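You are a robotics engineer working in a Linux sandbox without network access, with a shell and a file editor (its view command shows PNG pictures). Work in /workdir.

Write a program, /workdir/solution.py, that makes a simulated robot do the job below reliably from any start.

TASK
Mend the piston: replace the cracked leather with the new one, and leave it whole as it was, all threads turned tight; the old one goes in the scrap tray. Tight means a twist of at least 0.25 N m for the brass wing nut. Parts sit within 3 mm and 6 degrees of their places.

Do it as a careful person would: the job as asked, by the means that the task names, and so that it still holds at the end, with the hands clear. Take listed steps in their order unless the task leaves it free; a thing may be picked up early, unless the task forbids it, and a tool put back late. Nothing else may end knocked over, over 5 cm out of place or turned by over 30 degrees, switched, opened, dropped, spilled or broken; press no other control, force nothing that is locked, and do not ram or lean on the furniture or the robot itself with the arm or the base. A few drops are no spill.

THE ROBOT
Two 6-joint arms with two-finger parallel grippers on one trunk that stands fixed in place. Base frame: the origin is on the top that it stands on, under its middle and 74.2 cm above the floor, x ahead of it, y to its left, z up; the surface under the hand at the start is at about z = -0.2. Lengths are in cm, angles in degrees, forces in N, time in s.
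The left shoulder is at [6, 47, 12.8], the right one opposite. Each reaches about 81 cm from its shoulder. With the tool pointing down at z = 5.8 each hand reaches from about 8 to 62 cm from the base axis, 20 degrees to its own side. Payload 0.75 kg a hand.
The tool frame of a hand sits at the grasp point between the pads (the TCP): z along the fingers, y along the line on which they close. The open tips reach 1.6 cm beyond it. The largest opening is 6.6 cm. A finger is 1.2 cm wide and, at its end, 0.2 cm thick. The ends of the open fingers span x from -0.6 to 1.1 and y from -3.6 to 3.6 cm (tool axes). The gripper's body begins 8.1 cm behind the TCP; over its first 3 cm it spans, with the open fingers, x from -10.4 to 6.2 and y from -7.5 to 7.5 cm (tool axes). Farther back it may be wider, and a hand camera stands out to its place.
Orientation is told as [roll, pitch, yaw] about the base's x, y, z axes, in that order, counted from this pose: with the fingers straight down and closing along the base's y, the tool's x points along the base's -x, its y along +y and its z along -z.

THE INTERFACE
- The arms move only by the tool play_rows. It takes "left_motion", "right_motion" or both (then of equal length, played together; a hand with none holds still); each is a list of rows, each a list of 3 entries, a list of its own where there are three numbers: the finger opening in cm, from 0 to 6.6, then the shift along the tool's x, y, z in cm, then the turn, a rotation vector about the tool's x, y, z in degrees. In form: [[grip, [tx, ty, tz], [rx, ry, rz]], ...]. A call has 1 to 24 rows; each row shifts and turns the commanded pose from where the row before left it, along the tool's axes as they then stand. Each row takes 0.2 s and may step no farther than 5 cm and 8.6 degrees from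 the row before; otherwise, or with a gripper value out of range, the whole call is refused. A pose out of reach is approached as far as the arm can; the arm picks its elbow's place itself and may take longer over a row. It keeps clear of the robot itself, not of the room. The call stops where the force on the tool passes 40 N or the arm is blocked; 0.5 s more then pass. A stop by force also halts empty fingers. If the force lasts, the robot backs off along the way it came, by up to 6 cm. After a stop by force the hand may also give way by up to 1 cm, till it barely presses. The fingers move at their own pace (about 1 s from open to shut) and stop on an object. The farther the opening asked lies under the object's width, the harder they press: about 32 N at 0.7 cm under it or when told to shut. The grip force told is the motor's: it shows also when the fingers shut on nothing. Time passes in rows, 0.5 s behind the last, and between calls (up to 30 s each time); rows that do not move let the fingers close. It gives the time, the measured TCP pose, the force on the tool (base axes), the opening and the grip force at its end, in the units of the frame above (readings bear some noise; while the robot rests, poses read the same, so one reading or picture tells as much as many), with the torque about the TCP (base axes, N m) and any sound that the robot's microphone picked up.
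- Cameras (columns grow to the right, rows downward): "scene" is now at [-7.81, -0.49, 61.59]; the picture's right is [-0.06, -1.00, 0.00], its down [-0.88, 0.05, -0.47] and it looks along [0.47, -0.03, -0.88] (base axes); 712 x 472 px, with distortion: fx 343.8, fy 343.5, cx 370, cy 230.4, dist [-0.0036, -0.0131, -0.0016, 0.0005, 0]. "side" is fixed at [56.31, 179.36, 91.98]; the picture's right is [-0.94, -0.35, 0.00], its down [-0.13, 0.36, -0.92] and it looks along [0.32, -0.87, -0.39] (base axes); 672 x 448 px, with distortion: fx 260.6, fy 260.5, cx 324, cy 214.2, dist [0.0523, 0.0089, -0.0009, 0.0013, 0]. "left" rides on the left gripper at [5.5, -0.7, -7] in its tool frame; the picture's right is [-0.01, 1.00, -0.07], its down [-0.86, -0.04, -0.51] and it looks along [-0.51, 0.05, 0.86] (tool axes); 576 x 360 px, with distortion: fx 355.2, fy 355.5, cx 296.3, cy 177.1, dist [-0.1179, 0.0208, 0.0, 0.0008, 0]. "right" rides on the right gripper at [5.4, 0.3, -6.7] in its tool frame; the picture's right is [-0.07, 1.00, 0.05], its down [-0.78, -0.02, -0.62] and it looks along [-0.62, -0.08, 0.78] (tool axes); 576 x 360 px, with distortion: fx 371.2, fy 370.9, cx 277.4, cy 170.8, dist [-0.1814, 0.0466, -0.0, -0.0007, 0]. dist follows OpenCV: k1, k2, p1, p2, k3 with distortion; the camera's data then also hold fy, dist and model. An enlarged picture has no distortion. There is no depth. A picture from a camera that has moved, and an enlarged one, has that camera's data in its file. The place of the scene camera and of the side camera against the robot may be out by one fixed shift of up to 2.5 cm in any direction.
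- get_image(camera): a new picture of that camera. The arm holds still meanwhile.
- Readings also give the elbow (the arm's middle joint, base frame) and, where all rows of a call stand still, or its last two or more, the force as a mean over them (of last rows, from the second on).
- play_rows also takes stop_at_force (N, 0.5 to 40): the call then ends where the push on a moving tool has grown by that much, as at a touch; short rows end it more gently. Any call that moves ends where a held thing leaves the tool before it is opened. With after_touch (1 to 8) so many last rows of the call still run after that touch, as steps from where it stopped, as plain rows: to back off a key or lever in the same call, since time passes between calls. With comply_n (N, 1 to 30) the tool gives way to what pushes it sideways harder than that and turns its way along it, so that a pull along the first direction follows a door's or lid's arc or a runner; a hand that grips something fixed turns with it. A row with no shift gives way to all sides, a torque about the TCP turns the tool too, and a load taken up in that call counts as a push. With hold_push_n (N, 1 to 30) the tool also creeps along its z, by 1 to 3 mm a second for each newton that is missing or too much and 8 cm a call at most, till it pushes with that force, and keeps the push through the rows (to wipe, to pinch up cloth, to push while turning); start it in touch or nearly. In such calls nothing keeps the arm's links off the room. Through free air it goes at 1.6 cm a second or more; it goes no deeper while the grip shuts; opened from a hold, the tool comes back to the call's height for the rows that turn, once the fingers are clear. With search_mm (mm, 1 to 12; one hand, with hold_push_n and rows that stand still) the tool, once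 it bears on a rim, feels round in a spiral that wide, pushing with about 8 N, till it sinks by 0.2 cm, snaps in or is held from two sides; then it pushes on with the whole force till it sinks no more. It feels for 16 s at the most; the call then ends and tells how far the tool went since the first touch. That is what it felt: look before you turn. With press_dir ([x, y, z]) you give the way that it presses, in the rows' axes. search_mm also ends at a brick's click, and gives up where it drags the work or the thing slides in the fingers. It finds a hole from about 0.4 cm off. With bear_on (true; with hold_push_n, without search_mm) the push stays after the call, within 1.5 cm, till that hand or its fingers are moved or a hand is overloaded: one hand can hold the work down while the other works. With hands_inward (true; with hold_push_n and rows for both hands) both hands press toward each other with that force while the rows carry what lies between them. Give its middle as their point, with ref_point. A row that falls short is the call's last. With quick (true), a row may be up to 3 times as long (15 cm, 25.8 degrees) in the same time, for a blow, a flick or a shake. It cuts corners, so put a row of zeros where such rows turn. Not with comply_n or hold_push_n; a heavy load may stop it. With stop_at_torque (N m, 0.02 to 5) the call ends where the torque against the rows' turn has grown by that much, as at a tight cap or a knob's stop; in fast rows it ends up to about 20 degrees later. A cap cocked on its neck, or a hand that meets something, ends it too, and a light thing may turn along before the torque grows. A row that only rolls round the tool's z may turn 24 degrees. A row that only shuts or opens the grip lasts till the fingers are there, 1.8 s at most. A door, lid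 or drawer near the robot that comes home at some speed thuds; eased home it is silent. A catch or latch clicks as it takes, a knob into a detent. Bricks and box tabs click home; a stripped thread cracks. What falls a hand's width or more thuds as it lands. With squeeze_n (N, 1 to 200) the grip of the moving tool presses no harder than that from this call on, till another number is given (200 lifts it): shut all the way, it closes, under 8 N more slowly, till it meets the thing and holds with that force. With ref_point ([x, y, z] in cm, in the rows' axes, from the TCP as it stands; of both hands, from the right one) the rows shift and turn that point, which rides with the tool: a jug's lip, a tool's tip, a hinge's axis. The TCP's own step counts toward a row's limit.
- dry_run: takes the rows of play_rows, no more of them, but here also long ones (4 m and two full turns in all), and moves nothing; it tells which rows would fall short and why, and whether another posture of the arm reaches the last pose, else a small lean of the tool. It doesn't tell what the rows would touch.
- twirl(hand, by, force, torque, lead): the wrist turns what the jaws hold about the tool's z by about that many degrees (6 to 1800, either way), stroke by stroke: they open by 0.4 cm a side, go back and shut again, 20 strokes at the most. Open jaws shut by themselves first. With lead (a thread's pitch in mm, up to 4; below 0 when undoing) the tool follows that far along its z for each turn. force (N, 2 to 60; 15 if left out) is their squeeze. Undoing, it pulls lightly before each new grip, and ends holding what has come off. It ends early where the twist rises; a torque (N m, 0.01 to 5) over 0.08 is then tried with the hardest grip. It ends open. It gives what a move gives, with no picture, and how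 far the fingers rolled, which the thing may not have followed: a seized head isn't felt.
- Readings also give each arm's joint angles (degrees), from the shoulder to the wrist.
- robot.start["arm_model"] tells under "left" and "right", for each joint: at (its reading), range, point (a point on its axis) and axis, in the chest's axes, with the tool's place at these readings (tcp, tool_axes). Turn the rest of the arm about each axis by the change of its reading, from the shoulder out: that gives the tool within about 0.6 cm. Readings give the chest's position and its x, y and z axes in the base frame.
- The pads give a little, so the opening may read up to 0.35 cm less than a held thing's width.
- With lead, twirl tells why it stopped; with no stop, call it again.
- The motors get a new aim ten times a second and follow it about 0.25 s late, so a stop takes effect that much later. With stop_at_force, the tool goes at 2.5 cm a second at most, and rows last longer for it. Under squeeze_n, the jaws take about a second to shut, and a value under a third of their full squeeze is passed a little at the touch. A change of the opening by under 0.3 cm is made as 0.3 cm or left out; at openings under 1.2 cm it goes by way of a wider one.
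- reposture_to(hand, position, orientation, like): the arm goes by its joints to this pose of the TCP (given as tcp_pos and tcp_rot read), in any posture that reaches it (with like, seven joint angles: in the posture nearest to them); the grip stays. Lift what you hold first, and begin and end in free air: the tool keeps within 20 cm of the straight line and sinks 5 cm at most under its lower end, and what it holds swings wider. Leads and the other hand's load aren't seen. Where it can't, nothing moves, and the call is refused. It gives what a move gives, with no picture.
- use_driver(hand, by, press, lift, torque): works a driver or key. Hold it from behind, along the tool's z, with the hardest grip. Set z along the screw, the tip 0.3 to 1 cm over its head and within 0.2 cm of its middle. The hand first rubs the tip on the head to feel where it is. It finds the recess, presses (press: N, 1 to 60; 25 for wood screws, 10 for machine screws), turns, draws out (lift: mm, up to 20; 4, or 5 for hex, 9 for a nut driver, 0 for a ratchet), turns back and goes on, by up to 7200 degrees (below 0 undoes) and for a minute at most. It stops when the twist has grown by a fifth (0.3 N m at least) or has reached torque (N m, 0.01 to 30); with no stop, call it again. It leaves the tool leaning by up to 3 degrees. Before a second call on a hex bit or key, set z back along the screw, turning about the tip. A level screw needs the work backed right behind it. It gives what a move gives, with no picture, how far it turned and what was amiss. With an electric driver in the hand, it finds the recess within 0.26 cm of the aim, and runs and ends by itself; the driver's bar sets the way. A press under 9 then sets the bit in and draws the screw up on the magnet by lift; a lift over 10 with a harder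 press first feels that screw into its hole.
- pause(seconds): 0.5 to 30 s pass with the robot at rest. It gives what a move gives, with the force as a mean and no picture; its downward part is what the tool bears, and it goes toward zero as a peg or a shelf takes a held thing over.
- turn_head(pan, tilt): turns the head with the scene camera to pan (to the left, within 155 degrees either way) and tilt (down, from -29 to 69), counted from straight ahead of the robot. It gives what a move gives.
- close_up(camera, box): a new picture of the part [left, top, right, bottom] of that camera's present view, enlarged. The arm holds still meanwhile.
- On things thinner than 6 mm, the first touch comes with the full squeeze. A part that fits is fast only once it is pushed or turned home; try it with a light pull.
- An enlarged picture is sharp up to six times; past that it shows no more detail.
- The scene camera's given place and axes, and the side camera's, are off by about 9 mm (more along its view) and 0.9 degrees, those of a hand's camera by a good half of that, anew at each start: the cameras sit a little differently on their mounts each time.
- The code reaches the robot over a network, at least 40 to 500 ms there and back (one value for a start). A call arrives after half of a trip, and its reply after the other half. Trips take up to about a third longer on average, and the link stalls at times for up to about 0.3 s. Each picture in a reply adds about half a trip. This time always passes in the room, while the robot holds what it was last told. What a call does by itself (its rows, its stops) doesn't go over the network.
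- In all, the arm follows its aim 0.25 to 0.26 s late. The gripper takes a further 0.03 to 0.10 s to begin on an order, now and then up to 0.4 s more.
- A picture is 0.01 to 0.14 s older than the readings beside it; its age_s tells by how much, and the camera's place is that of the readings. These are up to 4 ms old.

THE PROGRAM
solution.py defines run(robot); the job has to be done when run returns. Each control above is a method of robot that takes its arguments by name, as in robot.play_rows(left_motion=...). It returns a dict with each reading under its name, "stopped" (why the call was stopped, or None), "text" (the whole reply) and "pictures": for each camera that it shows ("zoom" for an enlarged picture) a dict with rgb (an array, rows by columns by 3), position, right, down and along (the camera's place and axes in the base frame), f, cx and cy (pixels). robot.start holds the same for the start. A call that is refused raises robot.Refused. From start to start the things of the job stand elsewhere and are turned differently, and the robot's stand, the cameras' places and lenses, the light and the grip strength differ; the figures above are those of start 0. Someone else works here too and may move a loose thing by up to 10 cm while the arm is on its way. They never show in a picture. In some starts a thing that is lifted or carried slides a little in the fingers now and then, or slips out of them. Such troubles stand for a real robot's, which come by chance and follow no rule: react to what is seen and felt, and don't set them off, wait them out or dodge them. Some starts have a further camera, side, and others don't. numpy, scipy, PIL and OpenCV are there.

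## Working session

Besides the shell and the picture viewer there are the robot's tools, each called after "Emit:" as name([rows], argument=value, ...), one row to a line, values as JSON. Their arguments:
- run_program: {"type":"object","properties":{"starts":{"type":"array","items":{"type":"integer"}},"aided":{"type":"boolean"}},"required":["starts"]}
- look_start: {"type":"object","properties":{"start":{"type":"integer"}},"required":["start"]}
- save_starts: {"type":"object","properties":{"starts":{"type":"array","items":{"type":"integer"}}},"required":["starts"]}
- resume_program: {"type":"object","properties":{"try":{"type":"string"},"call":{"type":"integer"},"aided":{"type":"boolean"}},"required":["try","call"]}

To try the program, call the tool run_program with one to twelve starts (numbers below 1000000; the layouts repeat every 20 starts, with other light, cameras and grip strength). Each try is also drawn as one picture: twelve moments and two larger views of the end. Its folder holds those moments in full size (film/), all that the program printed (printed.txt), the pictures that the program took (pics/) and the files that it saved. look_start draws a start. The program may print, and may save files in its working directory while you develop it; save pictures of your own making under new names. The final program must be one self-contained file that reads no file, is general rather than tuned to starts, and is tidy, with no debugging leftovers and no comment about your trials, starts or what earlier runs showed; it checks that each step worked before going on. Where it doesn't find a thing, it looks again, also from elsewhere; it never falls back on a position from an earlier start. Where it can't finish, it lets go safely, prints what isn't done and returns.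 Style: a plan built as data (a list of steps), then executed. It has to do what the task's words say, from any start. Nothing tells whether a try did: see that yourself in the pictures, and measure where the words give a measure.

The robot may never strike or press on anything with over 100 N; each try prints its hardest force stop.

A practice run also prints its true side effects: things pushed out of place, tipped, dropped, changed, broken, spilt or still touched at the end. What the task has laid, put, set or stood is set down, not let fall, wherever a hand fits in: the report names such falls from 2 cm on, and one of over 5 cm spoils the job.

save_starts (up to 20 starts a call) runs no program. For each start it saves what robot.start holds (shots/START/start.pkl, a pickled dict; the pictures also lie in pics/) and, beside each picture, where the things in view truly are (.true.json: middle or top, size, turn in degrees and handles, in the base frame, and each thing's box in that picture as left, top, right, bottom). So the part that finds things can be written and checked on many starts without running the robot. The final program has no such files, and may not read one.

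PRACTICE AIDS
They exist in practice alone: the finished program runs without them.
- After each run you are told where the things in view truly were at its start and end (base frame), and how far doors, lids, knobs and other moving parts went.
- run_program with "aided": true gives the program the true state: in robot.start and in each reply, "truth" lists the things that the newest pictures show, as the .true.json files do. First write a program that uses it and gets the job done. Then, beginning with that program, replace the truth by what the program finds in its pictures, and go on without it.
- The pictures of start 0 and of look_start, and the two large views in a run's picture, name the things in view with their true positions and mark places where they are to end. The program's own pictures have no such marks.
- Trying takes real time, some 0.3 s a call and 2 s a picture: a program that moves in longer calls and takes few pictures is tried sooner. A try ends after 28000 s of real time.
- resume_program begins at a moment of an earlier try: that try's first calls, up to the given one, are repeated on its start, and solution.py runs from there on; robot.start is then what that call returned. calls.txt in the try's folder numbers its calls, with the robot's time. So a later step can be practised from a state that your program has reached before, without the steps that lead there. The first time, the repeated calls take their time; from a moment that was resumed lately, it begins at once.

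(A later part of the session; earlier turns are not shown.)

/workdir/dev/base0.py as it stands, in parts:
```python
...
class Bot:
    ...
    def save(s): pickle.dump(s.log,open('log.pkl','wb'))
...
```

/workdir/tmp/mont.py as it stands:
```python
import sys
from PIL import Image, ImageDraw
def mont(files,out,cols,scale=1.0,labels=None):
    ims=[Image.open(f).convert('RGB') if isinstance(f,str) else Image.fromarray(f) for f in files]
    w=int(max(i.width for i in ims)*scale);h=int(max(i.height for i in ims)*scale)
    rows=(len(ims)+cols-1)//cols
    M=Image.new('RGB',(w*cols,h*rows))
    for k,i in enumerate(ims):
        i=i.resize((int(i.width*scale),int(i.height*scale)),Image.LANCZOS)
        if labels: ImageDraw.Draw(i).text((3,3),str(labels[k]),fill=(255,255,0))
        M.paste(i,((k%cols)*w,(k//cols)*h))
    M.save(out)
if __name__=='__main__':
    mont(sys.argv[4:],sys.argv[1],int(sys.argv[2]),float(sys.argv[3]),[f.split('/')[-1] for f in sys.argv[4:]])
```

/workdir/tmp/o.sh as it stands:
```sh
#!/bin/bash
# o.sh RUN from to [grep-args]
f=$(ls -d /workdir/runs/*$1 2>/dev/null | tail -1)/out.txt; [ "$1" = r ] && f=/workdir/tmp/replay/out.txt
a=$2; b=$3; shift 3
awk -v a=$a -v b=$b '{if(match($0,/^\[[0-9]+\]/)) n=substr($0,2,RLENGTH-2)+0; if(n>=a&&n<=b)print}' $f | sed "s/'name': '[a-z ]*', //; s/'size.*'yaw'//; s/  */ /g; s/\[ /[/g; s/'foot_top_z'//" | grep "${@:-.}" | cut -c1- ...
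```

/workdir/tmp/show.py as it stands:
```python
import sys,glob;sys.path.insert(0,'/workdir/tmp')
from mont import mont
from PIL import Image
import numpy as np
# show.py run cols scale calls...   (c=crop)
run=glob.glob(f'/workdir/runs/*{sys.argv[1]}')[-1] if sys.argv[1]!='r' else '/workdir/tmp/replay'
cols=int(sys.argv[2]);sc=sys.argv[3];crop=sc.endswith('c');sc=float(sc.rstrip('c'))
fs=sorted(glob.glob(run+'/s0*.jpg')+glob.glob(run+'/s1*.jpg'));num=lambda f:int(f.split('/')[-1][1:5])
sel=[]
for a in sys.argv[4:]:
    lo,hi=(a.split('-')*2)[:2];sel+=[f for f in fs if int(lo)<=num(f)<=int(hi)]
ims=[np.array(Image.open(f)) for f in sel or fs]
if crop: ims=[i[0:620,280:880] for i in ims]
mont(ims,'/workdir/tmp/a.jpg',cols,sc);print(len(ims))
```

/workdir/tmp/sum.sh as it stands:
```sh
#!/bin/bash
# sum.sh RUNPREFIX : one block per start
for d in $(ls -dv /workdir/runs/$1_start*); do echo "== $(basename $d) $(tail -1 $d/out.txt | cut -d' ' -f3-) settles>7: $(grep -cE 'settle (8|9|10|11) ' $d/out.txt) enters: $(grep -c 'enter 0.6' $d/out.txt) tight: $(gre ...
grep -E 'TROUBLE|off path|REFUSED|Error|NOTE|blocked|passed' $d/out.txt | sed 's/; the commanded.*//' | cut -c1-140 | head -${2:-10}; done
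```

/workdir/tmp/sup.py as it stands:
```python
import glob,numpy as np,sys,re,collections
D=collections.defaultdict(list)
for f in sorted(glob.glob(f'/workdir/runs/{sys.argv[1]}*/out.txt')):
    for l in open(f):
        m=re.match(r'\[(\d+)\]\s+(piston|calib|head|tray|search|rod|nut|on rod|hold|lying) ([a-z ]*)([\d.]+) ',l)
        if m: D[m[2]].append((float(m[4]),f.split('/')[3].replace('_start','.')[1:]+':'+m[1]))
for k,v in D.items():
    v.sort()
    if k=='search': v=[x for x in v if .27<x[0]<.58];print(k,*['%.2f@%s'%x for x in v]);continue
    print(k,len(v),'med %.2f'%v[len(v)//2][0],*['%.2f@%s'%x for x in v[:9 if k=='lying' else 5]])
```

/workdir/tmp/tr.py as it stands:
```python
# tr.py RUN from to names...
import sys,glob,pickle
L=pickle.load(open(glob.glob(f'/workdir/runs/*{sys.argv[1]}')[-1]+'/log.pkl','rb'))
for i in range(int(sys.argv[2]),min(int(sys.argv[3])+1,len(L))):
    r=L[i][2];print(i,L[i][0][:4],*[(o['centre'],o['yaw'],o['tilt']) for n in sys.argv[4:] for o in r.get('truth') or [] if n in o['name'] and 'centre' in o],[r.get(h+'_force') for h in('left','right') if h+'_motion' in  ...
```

Emit:
run_program(starts=[21,25,26,30,31,33,34,41,23,28,39,36], aided=true)

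```text
start 21: the program ran to its end; ended at 758 s after 394 calls; force stops 0; side effects: none; picture: runs/021_start21/film.png
truly, at the start (base frame, cm): new leather middle [44.2, 0.8, 0.8], turned 174.0 degrees; brass follower middle [31.6, 0.1, 9.7], turned -92.0 degrees; red rubber valve middle [31.6, 0.1, 11.6], turned -92.0 degrees; steel valve guard middle [31.6, 0.1, 13.1], turned -92.0 degrees; white spacer middle [31.6, 0.1, 14.4], turned -92.0 degrees; brass wing nut middle [31.6, 0.1, 16.4], turned -92.0 degrees; cracked leather middle [31.6, 0.1, 8.8], turned -92.0 degrees; scrap tray top [30.3, -24.1, 0.3], turned -93.0 degrees; scrap tray middle [30.3, -24.1, 1.4], turned -93.0 degrees
truly, at the end (base frame, cm): new leather middle [31.6, 0.2, 8.8], turned -176.0 degrees; brass follower middle [31.6, 0.1, 9.7], turned -91.0 degrees; red rubber valve middle [31.6, 0.1, 11.7], turned -118.0 degrees; steel valve guard middle [31.6, 0.1, 13.1], turned -91.0 degrees; white spacer middle [31.6, 0.1, 14.4], turned -92.0 degrees; brass wing nut middle [31.6, 0.1, 16.4], turned -85.0 degrees; cracked leather middle [29.9, -23.4, 1.2], turned -109.0 degrees; scrap tray top [30.3, -24.1, 0.3], turned -93.0 degrees; scrap tray middle [30.3, -24.1, 1.4], turned -93.0 degrees
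put on the red rubber valve: the red rubber valve is not where it was
put on the red rubber valve: stopped in row 5 (right hand): the held thing left the tool; the commanded pose is now the measured one
put on the red rubber valve: stopped in row 1 (right hand): the held thing left the tool; the commanded pose is now the measured one
The piston is mended.

start 25: the program ran to its end; ended at 897 s after 373 calls; force stops 0; side effects: none; picture: runs/021_start25/film.png
truly, at the start (base frame, cm): new leather middle [17.7, -1.2, 0.8], turned 180.0 degrees; brass follower middle [25.1, -2.0, 9.4], turned -93.0 degrees; red rubber valve middle [25.1, -2.0, 11.3], turned -93.0 degrees; steel valve guard middle [25.1, -2.0, 12.7], turned -93.0 degrees; white spacer middle [25.1, -2.0, 14.0], turned -93.0 degrees; brass wing nut middle [25.1, -2.0, 15.8], turned -93.0 degrees; cracked leather middle [25.1, -2.0, 8.6], turned -93.0 degrees; scrap tray top [26.1, -22.2, 0.4], turned -101.0 degrees; scrap tray middle [26.1, -22.2, 1.3], turned -101.0 degrees
truly, at the end (base frame, cm): new leather middle [25.2, -2.0, 8.6], turned -144.0 degrees; brass follower middle [25.1, -2.0, 9.4], turned -92.0 degrees; red rubber valve middle [25.2, -2.0, 11.3], turned -76.0 degrees; steel valve guard middle [25.2, -2.0, 12.7], turned -91.0 degrees; white spacer middle [25.2, -2.1, 14.0], turned -92.0 degrees; brass wing nut middle [25.1, -2.0, 15.8], turned 88.0 degrees; cracked leather middle [26.4, -21.8, 1.2], turned -124.0 degrees; scrap tray top [26.1, -22.2, 0.4], turned -101.0 degrees; scrap tray middle [26.1, -22.2, 1.3], turned -101.0 degrees
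The piston is mended.

start 26: the program ran to its end; ended at 714 s after 365 calls; force stops 0; side effects: none; picture: runs/021_start26/film.png
truly, at the start (base frame, cm): new leather middle [37.6, -0.3, 0.3], turned -121.0 degrees; brass follower middle [24.9, -4.7, 9.1], turned -95.0 degrees; red rubber valve middle [24.9, -4.7, 11.0], turned -95.0 degrees; steel valve guard middle [24.9, -4.7, 12.4], turned -95.0 degrees; white spacer middle [24.9, -4.7, 13.7], turned -95.0 degrees; brass wing nut middle [24.9, -4.7, 15.6], turned -95.0 degrees; cracked leather middle [24.9, -4.7, 8.2], turned -95.0 degrees; scrap tray top [14.0, 3.7, -0.1], turned 175.0 degrees; scrap tray middle [14.0, 3.7, 0.9], turned 175.0 degrees; piston leaflet middle [52.9, -17.2, 13.8], turned -94.0 degrees
truly, at the end (base frame, cm): new leather middle [24.9, -4.7, 8.2], turned -111.0 degrees; brass follower middle [24.9, -4.6, 9.1], turned -101.0 degrees; red rubber valve middle [24.9, -4.6, 11.0], turned -79.0 degrees; steel valve guard middle [24.9, -4.7, 12.4], turned -96.0 degrees; white spacer middle [24.9, -4.7, 13.7], turned -96.0 degrees; brass wing nut middle [24.9, -4.7, 15.6], turned 64.0 degrees; cracked leather middle [14.4, 4.0, 0.7], turned -81.0 degrees; scrap tray top [14.0, 3.7, -0.1], turned 175.0 degrees; scrap tray middle [14.0, 3.7, 0.9], turned 175.0 degrees; piston leaflet middle [52.9, -17.2, 13.8], turned -94.0 degrees
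take off the red rubber valve: stopped in row 16 (right hand): the held thing left the tool; the commanded pose is now the measured one
put on the brass follower: the brass follower is not where it was
The piston is mended.

start 30: the program ran to its end; ended at 714 s after 370 calls; force stops 0; side effects: none; picture: runs/021_start30/film.png
truly, at the start (base frame, cm): new leather middle [19.6, 4.0, 0.0], turned -173.0 degrees; brass follower middle [30.6, 6.0, 8.6], turned -94.0 degrees; red rubber valve middle [30.6, 6.0, 10.5], turned -94.0 degrees; steel valve guard middle [30.6, 6.0, 11.9], turned -94.0 degrees; white spacer middle [30.6, 6.0, 13.2], turned -94.0 degrees; brass wing nut middle [30.6, 6.0, 15.0], turned -94.0 degrees; cracked leather middle [30.6, 6.0, 7.8], turned -94.0 degrees; scrap tray top [29.4, -17.0, -0.4], turned -84.0 degrees; scrap tray middle [29.4, -17.0, 0.6], turned -84.0 degrees; piston leaflet middle [50.7, 14.9, 12.4], turned -105.0 degrees
truly, at the end (base frame, cm): new leather middle [30.6, 6.0, 7.8], turned -160.0 degrees; brass follower middle [30.6, 6.0, 8.6], turned -95.0 degrees; red rubber valve middle [30.6, 6.0, 10.5], turned -95.0 degrees; steel valve guard middle [30.5, 6.1, 11.9], turned -96.0 degrees; white spacer middle [30.6, 6.0, 13.2], turned -95.0 degrees; brass wing nut middle [30.6, 6.0, 15.0], turned -40.0 degrees; cracked leather middle [28.9, -16.3, 0.4], turned -107.0 degrees; scrap tray top [29.4, -17.0, -0.4], turned -84.0 degrees; scrap tray middle [29.4, -17.0, 0.6], turned -84.0 degrees; piston leaflet middle [50.7, 14.9, 12.4], turned -105.0 degrees
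put the cracked leather in the tray: the cracked leather is not seen on its seat
put the cracked leather in the tray: the cracked leather is not seen on its seat
The piston is mended.

start 31: the program ran to its end; ended at 760 s after 363 calls; force stops 0; side effects: none; picture: runs/021_start31/film.png
truly, at the start (base frame, cm): new leather middle [11.5, 11.5, 0.1], turned -171.0 degrees; brass follower middle [18.1, -6.0, 9.0], turned -96.0 degrees; red rubber valve middle [18.1, -6.0, 11.0], turned -96.0 degrees; steel valve guard middle [18.1, -6.0, 12.4], turned -96.0 degrees; white spacer middle [18.1, -6.0, 13.8], turned -96.0 degrees; brass wing nut middle [18.1, -6.0, 15.7], turned -96.0 degrees; cracked leather middle [18.1, -6.0, 8.1], turned -96.0 degrees; scrap tray top [16.2, -29.3, -0.4], turned -109.0 degrees; scrap tray middle [16.2, -29.3, 0.5], turned -109.0 degrees
truly, at the end (base frame, cm): new leather middle [18.0, -6.0, 8.1], turned 178.0 degrees; brass follower middle [18.1, -5.9, 9.0], turned -97.0 degrees; red rubber valve middle [18.1, -6.0, 11.0], turned -101.0 degrees; steel valve guard middle [18.1, -5.9, 12.4], turned -98.0 degrees; white spacer middle [18.1, -5.9, 13.8], turned -98.0 degrees; brass wing nut middle [18.1, -6.0, 15.7], turned -82.0 degrees; cracked leather middle [16.1, -28.8, 0.5], turned -137.0 degrees; scrap tray top [16.2, -29.3, -0.4], turned -109.0 degrees; scrap tray middle [16.2, -29.3, 0.5], turned -109.0 degrees; piston leaflet middle [38.7, 0.7, 11.7], turned -98.0 degrees
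The piston is mended.

start 33: the program ran to its end; ended at 915 s after 397 calls; force stops 0; side effects: none; picture: runs/021_start33/film.png
truly, at the start (base frame, cm): new leather middle [23.3, 0.3, 0.5], turned -141.0 degrees; brass follower middle [18.8, 8.3, 8.9], turned -85.0 degrees; red rubber valve middle [18.8, 8.3, 10.8], turned -85.0 degrees; steel valve guard middle [18.8, 8.3, 12.2], turned -85.0 degrees; white spacer middle [18.8, 8.3, 13.5], turned -85.0 degrees; brass wing nut middle [18.8, 8.3, 15.3], turned -85.0 degrees; cracked leather middle [18.8, 8.3, 8.1], turned -85.0 degrees; scrap tray top [22.8, -12.8, 0.1], turned -95.0 degrees; scrap tray middle [22.8, -12.8, 1.1], turned -95.0 degrees; piston leaflet middle [47.0, -0.1, 13.5], turned -72.0 degrees
truly, at the end (base frame, cm): new leather middle [18.8, 8.3, 8.1], turned -143.0 degrees; brass follower middle [18.8, 8.3, 8.9], turned -82.0 degrees; red rubber valve middle [18.9, 8.3, 10.8], turned -83.0 degrees; steel valve guard middle [18.8, 8.3, 12.2], turned -84.0 degrees; white spacer middle [18.8, 8.3, 13.5], turned -85.0 degrees; brass wing nut middle [18.8, 8.3, 15.3], turned 45.0 degrees; cracked leather middle [23.2, -12.9, 0.9], turned -87.0 degrees; scrap tray top [22.8, -12.8, 0.1], turned -95.0 degrees; scrap tray middle [22.8, -12.8, 1.1], turned -95.0 degrees; piston leaflet middle [47.0, -0.1, 13.5], turned -72.0 degrees
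put on the white spacer: the white spacer is not seen on its seat
The piston is mended.

start 34: the program ran to its end; ended at 826 s after 412 calls; force stops 0; side effects: none; picture: runs/021_start34/film.png
truly, at the start (base frame, cm): new leather middle [12.9, 17.6, 0.7], turned 142.0 degrees; brass follower middle [27.5, 3.0, 9.7], turned -91.0 degrees; red rubber valve middle [27.5, 3.0, 11.6], turned -91.0 degrees; steel valve guard middle [27.5, 3.0, 13.1], turned -91.0 degrees; white spacer middle [27.5, 3.0, 14.5], turned -91.0 degrees; brass wing nut middle [27.5, 3.0, 16.4], turned -91.0 degrees; cracked leather middle [27.5, 3.0, 8.8], turned -91.0 degrees; scrap tray top [28.3, -17.1, 0.2], turned -80.0 degrees; scrap tray middle [28.3, -17.1, 1.3], turned -80.0 degrees; piston leaflet middle [53.9, -4.3, 12.4], turned -91.0 degrees
truly, at the end (base frame, cm): new leather middle [27.5, 3.0, 8.8], turned 154.0 degrees; brass follower middle [27.5, 3.0, 9.7], turned -92.0 degrees; red rubber valve middle [27.5, 3.0, 11.7], turned -99.0 degrees; steel valve guard middle [27.5, 3.0, 13.1], turned -99.0 degrees; white spacer middle [27.5, 3.0, 14.5], turned -100.0 degrees; brass wing nut middle [27.5, 3.0, 16.4], turned -13.0 degrees; cracked leather middle [28.2, -16.5, 1.1], turned -104.0 degrees; scrap tray top [28.3, -17.1, 0.2], turned -80.0 degrees; scrap tray middle [28.3, -17.1, 1.3], turned -80.0 degrees
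take off the brass follower: the brass follower is not in the fingers
put on the red rubber valve: stopped in row 6 (left hand): the held thing left the tool; the commanded pose is now the measured one
put on the white spacer: the white spacer is not where it was
The piston is mended.

start 41: the program ran to its end; ended at 825 s after 353 calls; force stops 0; side effects: none; picture: runs/021_start41/film.png
truly, at the start (base frame, cm): new leather middle [44.2, 0.8, 0.8], turned 174.0 degrees; brass follower middle [31.6, 0.1, 9.7], turned -92.0 degrees; red rubber valve middle [31.6, 0.1, 11.6], turned -92.0 degrees; steel valve guard middle [31.6, 0.1, 13.1], turned -92.0 degrees; white spacer middle [31.6, 0.1, 14.4], turned -92.0 degrees; brass wing nut middle [31.6, 0.1, 16.4], turned -92.0 degrees; cracked leather middle [31.6, 0.1, 8.8], turned -92.0 degrees; scrap tray top [30.3, -24.1, 0.3], turned -93.0 degrees; scrap tray middle [30.3, -24.1, 1.4], turned -93.0 degrees
truly, at the end (base frame, cm): new leather middle [31.6, 0.2, 8.8], turned -176.0 degrees; brass follower middle [31.6, 0.1, 9.7], turned -99.0 degrees; red rubber valve middle [31.6, 0.1, 11.7], turned -97.0 degrees; steel valve guard middle [31.5, 0.2, 13.1], turned -97.0 degrees; white spacer middle [31.5, 0.2, 14.4], turned -95.0 degrees; brass wing nut middle [31.6, 0.1, 16.4], turned -23.0 degrees; cracked leather middle [30.0, -23.3, 1.2], turned -112.0 degrees; scrap tray top [30.3, -24.1, 0.3], turned -93.0 degrees; scrap tray middle [30.3, -24.1, 1.4], turned -93.0 degrees
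take off the brass follower: stopped in row 12 (left hand): the held thing left the tool; the commanded pose is now the measured one
The piston is mended.

start 23: the program ran to its end; ended at 648 s after 323 calls; force stops 0; side effects: none; picture: runs/021_start23/film.png
truly, at the start (base frame, cm): new leather middle [9.0, -9.3, 0.7], turned -129.0 degrees; brass follower middle [20.5, 0.6, 8.8], turned -92.0 degrees; red rubber valve middle [20.5, 0.6, 10.6], turned -92.0 degrees; steel valve guard middle [20.5, 0.6, 11.9], turned -92.0 degrees; white spacer middle [20.5, 0.6, 13.1], turned -92.0 degrees; brass wing nut middle [20.5, 0.6, 14.9], turned -92.0 degrees; cracked leather middle [20.5, 0.6, 8.0], turned -92.0 degrees; scrap tray top [20.8, -19.2, 0.3], turned -91.0 degrees; scrap tray middle [20.8, -19.2, 1.4], turned -91.0 degrees; piston leaflet middle [46.2, -0.8, 12.3], turned -110.0 degrees
truly, at the end (base frame, cm): new leather middle [20.5, 0.6, 8.0], turned -142.0 degrees; brass follower middle [20.5, 0.6, 8.8], turned -92.0 degrees; red rubber valve middle [20.5, 0.6, 10.6], turned -96.0 degrees; steel valve guard middle [20.5, 0.7, 11.9], turned -92.0 degrees; white spacer middle [20.5, 0.6, 13.1], turned -93.0 degrees; brass wing nut middle [20.5, 0.6, 14.9], turned -73.0 degrees; cracked leather middle [20.5, -18.4, 1.1], turned -102.0 degrees; scrap tray top [20.8, -19.2, 0.3], turned -91.0 degrees; scrap tray middle [20.8, -19.2, 1.4], turned -91.0 degrees; piston leaflet middle [46.2, -0.8, 12.3], turned -110.0 degrees
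The piston is mended.

start 28: the program ran to its end; ended at 816 s after 386 calls; force stops 0; side effects: none; picture: runs/021_start28/film.png
truly, at the start (base frame, cm): new leather middle [14.6, -3.1, 0.4], turned 137.0 degrees; brass follower middle [26.7, 3.0, 9.3], turned -92.0 degrees; red rubber valve middle [26.7, 3.0, 11.3], turned -92.0 degrees; steel valve guard middle [26.7, 3.0, 12.7], turned -92.0 degrees; white spacer middle [26.7, 3.0, 14.1], turned -92.0 degrees; brass wing nut middle [26.7, 3.0, 16.0], turned -92.0 degrees; cracked leather middle [26.7, 3.0, 8.5], turned -92.0 degrees; scrap tray top [26.1, -20.8, 0.0], turned -94.0 degrees; scrap tray middle [26.1, -20.8, 1.0], turned -94.0 degrees; piston leaflet middle [44.6, 10.2, 12.2], turned -87.0 degrees
truly, at the end (base frame, cm): new leather middle [26.7, 3.0, 8.5], turned 126.0 degrees; brass follower middle [26.7, 2.9, 9.3], turned -93.0 degrees; red rubber valve middle [26.7, 2.9, 11.3], turned -94.0 degrees; steel valve guard middle [26.7, 2.9, 12.7], turned -93.0 degrees; white spacer middle [26.7, 2.9, 14.1], turned -102.0 degrees; brass wing nut middle [26.7, 3.0, 16.0], turned -15.0 degrees; cracked leather middle [25.8, -19.9, 0.8], turned -106.0 degrees; scrap tray top [26.1, -20.8, 0.0], turned -94.0 degrees; scrap tray middle [26.1, -20.8, 1.0], turned -94.0 degrees; piston leaflet middle [44.6, 10.2, 12.2], turned -87.0 degrees
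The piston is mended.

start 39: the program ran to its end; ended at 819 s after 365 calls; force stops 0; side effects: none; picture: runs/021_start39/film.png
truly, at the start (base frame, cm): new leather middle [15.6, 26.6, 0.1], turned 50.0 degrees; brass follower middle [15.8, -2.3, 7.9], turned -83.0 degrees; red rubber valve middle [15.8, -2.3, 9.6], turned -83.0 degrees; steel valve guard middle [15.8, -2.3, 10.9], turned -83.0 degrees; white spacer middle [15.8, -2.3, 12.0], turned -83.0 degrees; brass wing nut middle [15.8, -2.3, 13.7], turned -83.0 degrees; cracked leather middle [15.8, -2.3, 7.1], turned -83.0 degrees; scrap tray top [19.2, -22.7, -0.3], turned -85.0 degrees; piston leaflet middle [41.0, 0.2, 13.4], turned -69.0 degrees; scrap tray middle [19.2, -22.7, 0.7], turned -85.0 degrees
truly, at the end (base frame, cm): new leather middle [15.8, -2.3, 7.1], turned 37.0 degrees; brass follower middle [15.8, -2.3, 7.9], turned -83.0 degrees; red rubber valve middle [15.8, -2.3, 9.6], turned -81.0 degrees; steel valve guard middle [15.7, -2.3, 10.9], turned -83.0 degrees; white spacer middle [15.8, -2.3, 12.1], turned -102.0 degrees; brass wing nut middle [15.8, -2.3, 13.7], turned -3.0 degrees; cracked leather middle [19.1, -21.9, 0.5], turned -99.0 degrees; scrap tray top [19.2, -22.7, -0.3], turned -85.0 degrees; scrap tray middle [19.2, -22.7, 0.7], turned -85.0 degrees; piston leaflet middle [41.0, 0.2, 13.4], turned -69.0 degrees
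put on the white spacer: the white spacer is not where it was
The piston is mended.

start 36: the program ran to its end; ended at 776 s after 395 calls; force stops 0; side effects: none; picture: runs/021_start36/film.png
truly, at the start (base frame, cm): new leather middle [34.3, -2.2, 0.6], turned 25.0 degrees; brass follower middle [24.4, 8.4, 8.5], turned -85.0 degrees; red rubber valve middle [24.4, 8.4, 10.3], turned -85.0 degrees; steel valve guard middle [24.4, 8.4, 11.6], turned -85.0 degrees; white spacer middle [24.4, 8.4, 12.7], turned -85.0 degrees; brass wing nut middle [24.4, 8.4, 14.5], turned -85.0 degrees; cracked leather middle [24.4, 8.4, 7.8], turned -85.0 degrees; scrap tray top [27.8, -12.1, 0.2], turned -67.0 degrees; scrap tray middle [27.8, -12.1, 1.2], turned -67.0 degrees; piston leaflet middle [52.0, 2.7, 13.9], turned -89.0 degrees
truly, at the end (base frame, cm): new leather middle [24.4, 8.3, 7.8], turned 51.0 degrees; brass follower middle [24.4, 8.3, 8.5], turned -86.0 degrees; red rubber valve middle [24.4, 8.4, 10.3], turned -87.0 degrees; steel valve guard middle [24.4, 8.5, 11.6], turned -85.0 degrees; white spacer middle [24.4, 8.4, 12.8], turned -86.0 degrees; brass wing nut middle [24.4, 8.4, 14.5], turned 86.0 degrees; cracked leather middle [27.3, -11.9, 1.0], turned -90.0 degrees; scrap tray top [27.8, -12.1, 0.2], turned -67.0 degrees; scrap tray middle [27.8, -12.1, 1.2], turned -67.0 degrees
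The piston is mended.
```

```bash
cd /workdir && tmp/sum.sh 021 | cut -c1-125; for s in 21 26 34 41; do echo "-- $s"; grep -B4 -A1 'STOPPED.*held thing left' runs/021_start$s/out.txt | grep -v -e free -e settle | sed 's/  */ /g; s/; the comm.*//' | cut -c1-140; done
```

```text
== 021_start21 calls 395 pics 105 clock 756.6 cpu 73.989 settles>7: 0 enters: 6 tight: 35.5 0.48 0.42
[199] TROUBLE the red rubber valve is not where it was
[213] TROUBLE stopped in row 5 (right hand): the held thing left the tool
[229] TROUBLE stopped in row 1 (right hand): the held thing left the tool
== 021_start23 calls 324 pics 78 clock 646.5 cpu 50.489 settles>7: 0 enters: 6 tight: 20.5 0.48 0.45
== 021_start25 calls 374 pics 87 clock 894.6 cpu 56.976 settles>7: 0 enters: 6 tight: 13.0 0.53 0.48
== 021_start26 calls 366 pics 92 clock 711.5 cpu 60.552 settles>7: 0 enters: 6 tight: 18.0 0.44 0.42
[143] TROUBLE stopped in row 16 (right hand): the held thing left the tool
[205] TROUBLE the brass follower is not where it was
== 021_start28 calls 387 pics 88 clock 813.4 cpu 57.574 settles>7: 0 enters: 6 tight: 18.0 0.52 0.47
== 021_start30 calls 371 pics 97 clock 712.4 cpu 62.428 settles>7: 0 enters: 6 tight: 10.5 0.46 0.4
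[156] TROUBLE the cracked leather is not seen on its seat
[170] TROUBLE the cracked leather is not seen on its seat
== 021_start31 calls 364 pics 83 clock 757.8 cpu 57.844 settles>7: 1 enters: 6 tight: 8.0 0.48 0.43
== 021_start33 calls 398 pics 89 clock 912.5 cpu 60.878 settles>7: 0 enters: 7 tight: 25.5 0.5 0.48
[279] TROUBLE the white spacer is not seen on its seat
== 021_start34 calls 413 pics 107 clock 824.5 cpu 70.155 settles>7: 0 enters: 6 tight: 13.0 0.48 0.42
[163] TROUBLE the brass follower is not in the fingers
[238] TROUBLE stopped in row 6 (left hand): the held thing left the tool
[282] TROUBLE the white spacer is not where it was
== 021_start36 calls 396 pics 86 clock 773.7 cpu 54.86 settles>7: 0 enters: 6 tight: 25.5 0.52 0.49
== 021_start39 calls 366 pics 87 clock 816.2 cpu 55.621 settles>7: 0 enters: 6 tight: 25.5 0.52 0.45
[239] TROUBLE the white spacer is not where it was
== 021_start41 calls 354 pics 90 clock 821.2 cpu 64.285 settles>7: 0 enters: 6 tight: 23.0 0.53 0.47
[152] TROUBLE stopped in row 12 (left hand): the held thing left the tool
-- 21
[210] lying red rubber valve 0.722 [ 0.06 -0.41 -0.47 -0.55 -0.04 0.01] -0.002
[212] gripped red rubber valve 1.067 [0.04 0.03 0.7 ] 0.5
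[213] STOPPED play_rows stopped in row 5 (right hand): the held thing left the tool
[213] TROUBLE stopped in row 5 (right hand): the held thing left the tool
--
[226] lying red rubber valve 0.671 [ 0.05 -0.35 -0.47 -0.5 -0.26 0.03] -0.024
[228] gripped red rubber valve 1.015 [-0. 0.04 0.64] 6.3
[229] STOPPED play_rows stopped in row 1 (right hand): the held thing left the tool
[229] TROUBLE stopped in row 1 (right hand): the held thing left the tool
-- 26
[141] gripped red rubber valve 1.07 [ 0.01 -0.03 0.57] 12.9
[142] lifted [-0.01 -0.08 17.5 ] w 2.23 F [-1.6, -3.3, -3.0] T -0.02 spin -1 t 283.6
[142] travel [ 30.8 -26.76 5.51] 4 0.0 -0.2 1.094
[143] STOPPED play_rows stopped in row 16 (right hand): the held thing left the tool
[143] TROUBLE stopped in row 16 (right hand): the held thing left the tool
-- 34
[162] gripped brass follower 1.885 [-0.04 0.03 1.84] 19.2
[163] STOPPED play_rows stopped in row 19 (left hand): the held thing left the tool
[163] lifted [ 0.02 -0.01 17.43] w 0.0 F [-2.4, 4.7, -2.9] T 0.01 spin -2 t 334.6
--
[235] lying red rubber valve 0.676 [ 0.19 0.28 -0.19 0.21 0.43 0.01] -0.129
[237] gripped red rubber valve 1.006 [-0.02 0.01 0.57] 1.8
[238] STOPPED play_rows stopped in row 6 (left hand): the held thing left the tool
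[238] TROUBLE stopped in row 6 (left hand): the held thing left the tool
-- 41
[150] gripped brass follower 1.816 [0.07 0.14 2.05] 18.3
[151] lifted [-0.03 0.02 18.44] w 3.85 F [2.4, -4.2, 0.7] T 0.0 spin -1 t 363.4
[151] travel [32.04 23.97 7.49] 4 0.0 -0.2 0.732
[152] STOPPED play_rows stopped in row 12 (left hand): the held thing left the tool
[152] TROUBLE stopped in row 12 (left hand): the held thing left the tool
```

```bash
cd /workdir && grep 'on rod cracked' runs/021_start30/out.txt;  grep 'on rod white' runs/021_start33/out.txt; python tmp/sup.py 021 2>&1 | tail -30
```

```text
[156]   on rod cracked leather 0.348 [-0.   -0.04  0.02  0.01  0.04 -0.  ]
[162]   on rod cracked leather 0.522 [-0.03  0.13  0.16 -0.37 -0.11 -0.02]
[170]   on rod cracked leather 0.329 [ 0.01 -0.05  0.03  0.01  0.05 -0.  ]
[176]   on rod cracked leather 0.51 [-0.03  0.13  0.17 -0.35  0.05 -0.02]
[184]   on rod cracked leather 0.761 [ 0.01 -0.01 -0.01  0.09 -0.28  0.  ]
[132]   on rod white spacer 0.464 [-0.03 -0.   -0.03 -0.38  0.4  -0.  ]
[279]   on rod white spacer 0.389 [-0.05 -0.01 -0.11 -0.07  0.32  0.  ]
[286]   on rod white spacer 0.719 [-0.05 -0.01  0.1  -1.08 -0.56 -0.  ]
piston 12 med 0.59 0.56@21.30:9 0.57@21.21:9 0.57@21.41:9 0.58@21.26:9 0.58@21.28:9
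calib 83 med 0.53 0.17@21.21:14 0.17@21.28:13 0.26@21.31:14 0.41@21.41:13 0.41@21.28:24
head 12 med 0.58 0.55@21.30:25 0.56@21.28:33 0.56@21.21:29 0.58@21.26:28 0.58@21.34:28
tray 49 med 0.48 0.43@21.28:34 0.44@21.30:26 0.44@21.33:27 0.44@21.30:175 0.45@21.30:161
search 0.28@21.31:32 0.39@21.23:27
rod 498 med 0.57 0.44@21.25:265 0.44@21.28:382 0.46@21.25:369 0.46@21.25:35 0.46@21.30:328
nut 317 med 0.61 0.31@21.33:392 0.36@21.41:349 0.38@21.28:382 0.39@21.21:390 0.42@21.39:361
hold 144 med 0.64 0.50@21.25:227 0.50@21.36:192 0.51@21.33:189 0.52@21.41:194 0.52@21.28:282
lying 151 med 0.70 0.02@21.39:239 0.04@21.34:282 0.09@21.21:199 0.10@21.26:205 0.51@21.28:127 0.52@21.26:274 0.53@21.28:276 0.53@21.34:305 0.54@21.26:180
on rod 127 med 0.69 0.33@21.30:170 0.35@21.30:156 0.39@21.33:279 0.46@21.33:132 0.51@21.30:176
```

```bash
cd /workdir && cat > tmp/slips.py <<'E'
import sys,glob,pickle
for pre in sys.argv[1:]:
  for d in sorted(glob.glob(f'/workdir/runs/{pre}_start*')):
    try: L=pickle.load(open(d+'/log.pkl','rb'))
    except Exception: continue
    out=open(d+'/out.txt').read().splitlines()
    for i,(n,k,r) in enumerate(L):
        if 'left the tool' in str(r.get('stopped')):
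            h='left' if 'left_motion' in k else 'right'
            g=[l for l in out if 'gripped' in l and int(l[1:l.index(']')])<=i][-1]
            gi=int(g[1:g.index(']')]); name=' '.join(w for w in g.split()[2:5] if w.isalpha())
            after=None
            for j in range(i,min(i+14,len(L))):
                for o in L[j][2].get('truth') or []:
                    if o['name']==name and 'centre' in o and (after is None or j<i+6): after=(o['centre'],o['tilt'])
            print(d[14:],i,name,'row',r['stopped'].split()[3],'/',len(k[h+'_motion']),'dt',round(r['clock']-L[gi][2]['clock'],1),'from',L[gi][2][h+'_tcp_pos'],'at',r[h+'_tcp_pos'],'w',r[h+'_width'],r.get('heard'),'->',after)
E
python tmp/slips.py 015 016 019 021; python tmp/show.py 021_start30 3 0.45 156 184; cp tmp/a.jpg tmp/b.jpg;  python tmp/show.py 021_start33 3 0.45 279 392; python -c "
from PIL import Image
a=Image.open('/workdir/tmp/a.jpg');b=Image.open('/workdir/tmp/b.jpg');c=Image.new('RGB',(max(a.width,b.width),a.height+b.height));c.paste(b,(0,0));c.paste(a,(0,b.height));c.save('/workdir/tmp/a.jpg')"
```

```text
015_start1 104 brass wing nut row 20 / 21 dt 13.2 from [31.44, 0.35, 18.17] at [18.36, -3.78, 7.02] w 0.0 thud -> ([18.4, -4.0, 1.3], 0)
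019_start13 264 brass follower row 2 / 2 dt 31.7 from [39.03, 32.81, 3.07] at [8.58, 23.17, 1.91] w 1.77 None -> ([18.8, 8.3, 8.9], 0)
019_start14 155 red rubber valve row 8 / 17 dt 3.2 from [27.9, 3.21, 13.5] at [27.83, 3.41, 16.89] w 1.01 None -> ([27.5, 3.0, 11.7], 0)
019_start14 257 brass follower row 2 / 2 dt 37.3 from [27.87, 32.91, 3.36] at [36.71, 24.36, 2.32] w 2.02 None -> ([27.5, 2.9, 9.7], 0)
021_start21 213 red rubber valve row 5 / 6 dt 2.0 from [9.45, -4.38, 2.48] at [9.44, -4.48, 6.38] w 1.94 None -> ([9.9, -4.9, 0.6], 0)
021_start21 229 red rubber valve row 1 / 5 dt 0.6 from [9.48, -4.31, 2.39] at [9.46, -4.36, 2.39] w 1.97 None -> ([20.1, -31.0, 24.4], 1)
021_start26 143 red rubber valve row 16 / 16 dt 9.3 from [25.56, -5.41, 12.43] at [29.93, -27.68, 5.54] w 0.0 None -> ([29.6, -27.2, 0.2], 0)
021_start34 163 brass follower row 19 / 23 dt 5.6 from [27.9, 3.27, 12.03] at [27.94, 3.33, 20.31] w 0.0 None -> ([27.5, 3.0, 9.7], 0)
021_start34 238 red rubber valve row 6 / 6 dt 2.9 from [36.61, 24.48, 2.18] at [36.67, 24.38, 6.43] w 2.11 None -> ([36.4, 24.3, 0.5], 0)
021_start41 152 brass follower row 12 / 19 dt 10.4 from [31.82, 0.63, 12.33] at [31.91, 23.93, 17.46] w 0.0 None -> ([29.6, 24.9, 1.2], 0)
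3
5
```

View /workdir/tmp/a.jpg

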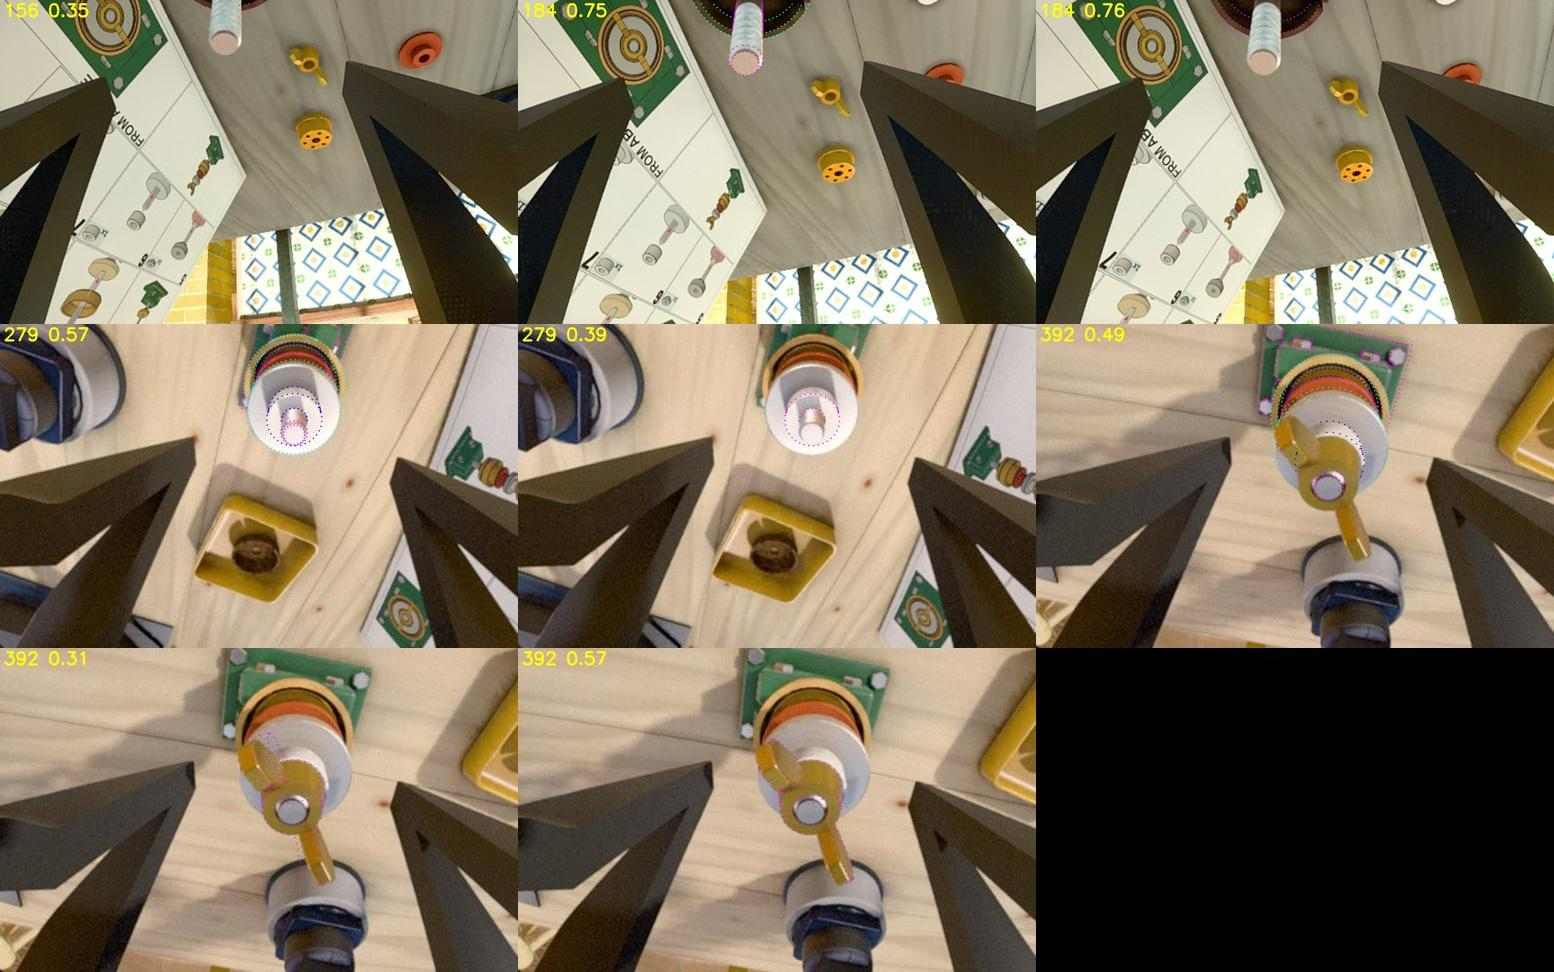

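```bash
cd /workdir && cat > tmp/yaws.py <<'E'
import sys,glob,pickle,re
for pre in sys.argv[1:]:
  for d in sorted(glob.glob(f'/workdir/runs/{pre}*')):
    L=pickle.load(open(d+'/log.pkl','rb'))
    steps={int(m[2]):int(m[1]) for m in re.finditer(r'\[(\d+)\] STEP (\d+)',open(d+'/out.txt').read())}
    def y(i,name='brass follower'):
        for j in range(i,-1,-1):
            for o in L[j][2].get('truth') or []:
                if o['name']==name: return o['yaw']
    y0=y(steps[4]); w=lambda a:int((a+30)%60-30)
    t=[int(m[1]) for m in re.finditer(r'\[(\d+)\] tight',open(d+'/out.txt').read())]
    print(d[14:],[w(y(steps[k])-y0) for k in (8,12,13,14,15) if k in steps],w(y(t[0])-y0) if t else None,w(y(len(L)-1)-y0))
E
python tmp/yaws.py 019 021
```

```text
019_start12 [0, 1, 1, 1, 1] 1 1
019_start13 [0, 1, 2, 2, 2] 2 2
019_start14 [-1, -3, -3, -3, -3] -3 -3
019_start15 [0, -1, -1, -1, -1] -1 -1
019_start16 [0, -1, -1, -1, -1] -1 -1
019_start17 [0, 1, 1, 1, 1] 1 1
019_start18 [0, 1, 1, 1, 1] 1 1
019_start19 [0, 0, 0, 0, 0] 0 0
021_start21 [0, 1, 1, 1, 1] 1 1
021_start23 [0, 0, 0, 0, 0] 0 0
021_start25 [0, 1, 1, 1, 1] 1 1
021_start26 [0, -6, -6, -6, -6] -6 -6
021_start28 [0, -1, -1, -1, -1] -1 -1
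021_start30 [0, -1, -1, -1, -1] -1 -1
021_start31 [1, -1, -1, -1, -1] -1 -1
021_start33 [0, 3, 2, 3, 3] 3 3
021_start34 [0, -1, -1, -1, -1] -1 -1
021_start36 [0, -1, -1, -1, -1] -1 -1
021_start39 [0, 0, 0, 0, 0] 0 0
021_start41 [0, -7, -7, -7, -7] -7 -7
```

```bash
cd /workdir && for s in 26 41; do awk '/STEP 11 /{f=1} /STEP 12 /{f=0} f' runs/021_start$s/out.txt | grep -E 'grasp|gripped|lying|hold|on rod| rod ' | sed 's/  */ /g' | cut -c1-130; done; python tmp/show.py 021_start26 3 0.45 216-235
```

```text
[203] grasp right 0 0.0 9.8
[205] lying brass follower 0.097 [-2.22 1.72 -0.02 0.15 -0.12 35.44] -0.083
[215] grasp right 0 0.0 9.8
[217] lying brass follower 0.67 [-0.29 -0.35 0.03 -0.2 0.24 0.06] -0.033
[219] gripped brass follower 1.901 [-0.01 -0.1 1.87] 19.5
[222] hold 0.652 [ 0.01 0. -0.18 -0.74 0.61 -0.21] 0.999 tips in part [-0.09 -0.08 2.05] tilt 1.422 0 1
[222] rod 0.662 213 [-0.15 0.12 0. 0.01 0.01 0. ]
[230] rod 0.552 589 [-0.11 0.12 0.06 0.16 0.12 -0.24]
[230] on rod brass follower 0.713 [ 0.03 0.01 0.06 0.88 0.52 54.72]
[200] grasp left 6 0.0 27.378
[204] lying brass follower 0.715 [ 0.21 0.35 -0.07 0.15 -0.02 0.08] -0.064
[206] gripped brass follower 1.868 [-0.04 -0.01 1.75] 20.2
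[209] hold 0.697 [-0. 0.04 -0.04 0.45 0.3 -0.32] 0.999 tips in part [-0. -0.04 1.79] tilt 1.272 0 1
[209] rod 0.664 311 [ 0.11 0.01 -0.02 0.09 0.36 0.27]
[218] rod 0.56 669 [-0.01 0.01 0.08 -0.08 -0.1 0.33]
[218] on rod brass follower 0.777 [-0.01 0.02 0.05 0.39 -0.8 52.88]
6
```

View /workdir/tmp/a.jpg

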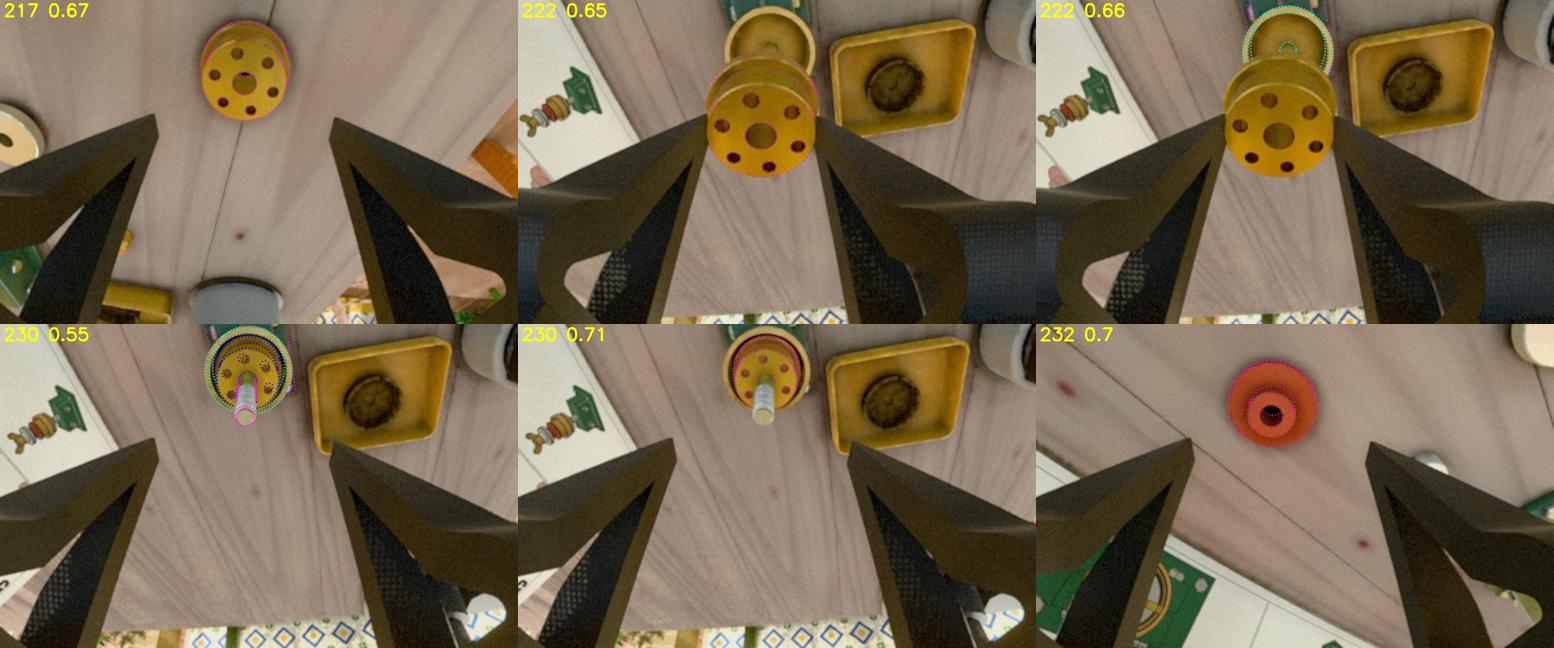

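```bash
cd /workdir && python tmp/tr.py 021_start26 218 230 follower; tmp/o.sh 021_start26 222 230 -E 'enter|seated'; python tmp/tr.py 021_start41 205 218 follower;  tmp/o.sh 021_start41 209 218 -E 'enter|seated'
```

```text
218 play ([2.6, -26.9, 0.8], -69.0, 0) [[0.5, 0.6, 3.2]]
219 play ([2.7, -26.9, 0.8], -69.0, 0) [[0.4, 1.2, -0.3]]
220 play ([2.8, -26.9, 4.6], -69.0, 0) [[-0.4, 1.2, -6.0]]
221 play ([25.2, -4.7, 17.6], -95.0, 0) [[-4.1, -6.8, -5.2]]
222 get_ ([25.2, -4.7, 17.6], -95.0, 0) []
223 play ([24.8, -4.9, 17.5], -96.0, 1) [[3.1, 8.4, 0.2]]
224 play ([24.9, -4.8, 17.6], -96.0, 2) [[2.8, 6.6, -0.8]]
225 play ([24.9, -4.8, 16.6], -96.0, 3) [[-1.0, -1.4, -4.2]]
226 play ([24.9, -4.7, 15.9], -96.0, 7) [[-0.8, -2.3, -5.0]]
227 play ([24.9, -4.6, 9.1], -101.0, 0) [[1.6, 2.0, 7.7]]
228 play ([24.9, -4.6, 9.1], -101.0, 0) [[-1.3, -3.0, -1.0]]
229 play ([24.9, -4.6, 9.1], -101.0, 0) [[-2.8, -4.4, -2.3]]
230 get_ ([24.9, -4.6, 9.1], -101.0, 0) []
[225] enter 0.6 -0.11 [-0.04 0.01] [-0.13 0.05 16.89] w 3.96 F [-1.0, -1.4, -4.2] T 0.0 spin -7 t 431.6
[226] enter 1.2 -0.20 [-0.07 -0.02] [-0.17 0.03 16.22] w 3.96 F [-0.8, -2.3, -5.0] T 0.03 spin -7 t 433.4
[227] seated -0.01 [-0.06 -0.01 9.56] w 3.91 F [1.6, 2.0, 7.7] T 0.02 spin -7 t 437.8
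205 play ([29.6, 24.9, 1.2], -72.0, 0) [[0.2, -1.3, 2.7]]
206 play ([29.6, 24.9, 1.2], -72.0, 0) [[-0.1, 1.6, -0.2]]
207 play ([29.5, 24.9, 5.2], -72.0, 0) [[-0.9, 0.8, -5.6]]
208 play ([31.6, 0.4, 18.3], -93.0, 0) [[-5.2, 9.3, -6.7]]
209 get_ ([31.6, 0.3, 18.3], -93.0, 0) []
210 play ([31.5, 0.3, 17.8], -93.0, 3) [[6.0, -10.4, 1.5]]
211 play ([31.7, 0.3, 18.2], -93.0, 4) [[3.0, -6.2, -1.6]]
212 play ([31.6, 0.4, 18.3], -93.0, 4) [[6.8, -9.8, 2.1]]
213 play ([31.5, 0.2, 16.9], -94.0, 5) [[3.8, -6.5, 0.7]]
214 play ([31.5, 0.2, 16.4], -100.0, 7) [[0.5, -2.0, -3.8]]
215 play ([31.6, 0.1, 9.7], -99.0, 1) [[3.8, -7.6, 4.8]]
216 play ([31.6, 0.1, 9.7], -99.0, 0) [[-0.4, 0.7, -0.6]]
217 play ([31.6, 0.1, 9.7], -99.0, 0) [[-5.3, 7.9, -4.3]]
218 get_ ([31.6, 0.1, 9.7], -99.0, 0) []
[213] enter 0.6 -0.42 [-0.01 -0.1 ] [-0.07 0.07 16.34] w 3.96 F [3.8, -6.5, 0.7] T 0.0 spin 1 t 496.8
[214] enter 1.2 -0.26 [-0.01 -0.09] [-0.07 0.06 15.92] w 3.85 F [0.5, -2.0, -3.8] T 0.08 spin 1 t 498.8
[215] seated 0.28 [-0.17 0.01 9.56] w 3.89 F [3.8, -7.6, 4.8] T -0.03 spin 1 t 504.4
```

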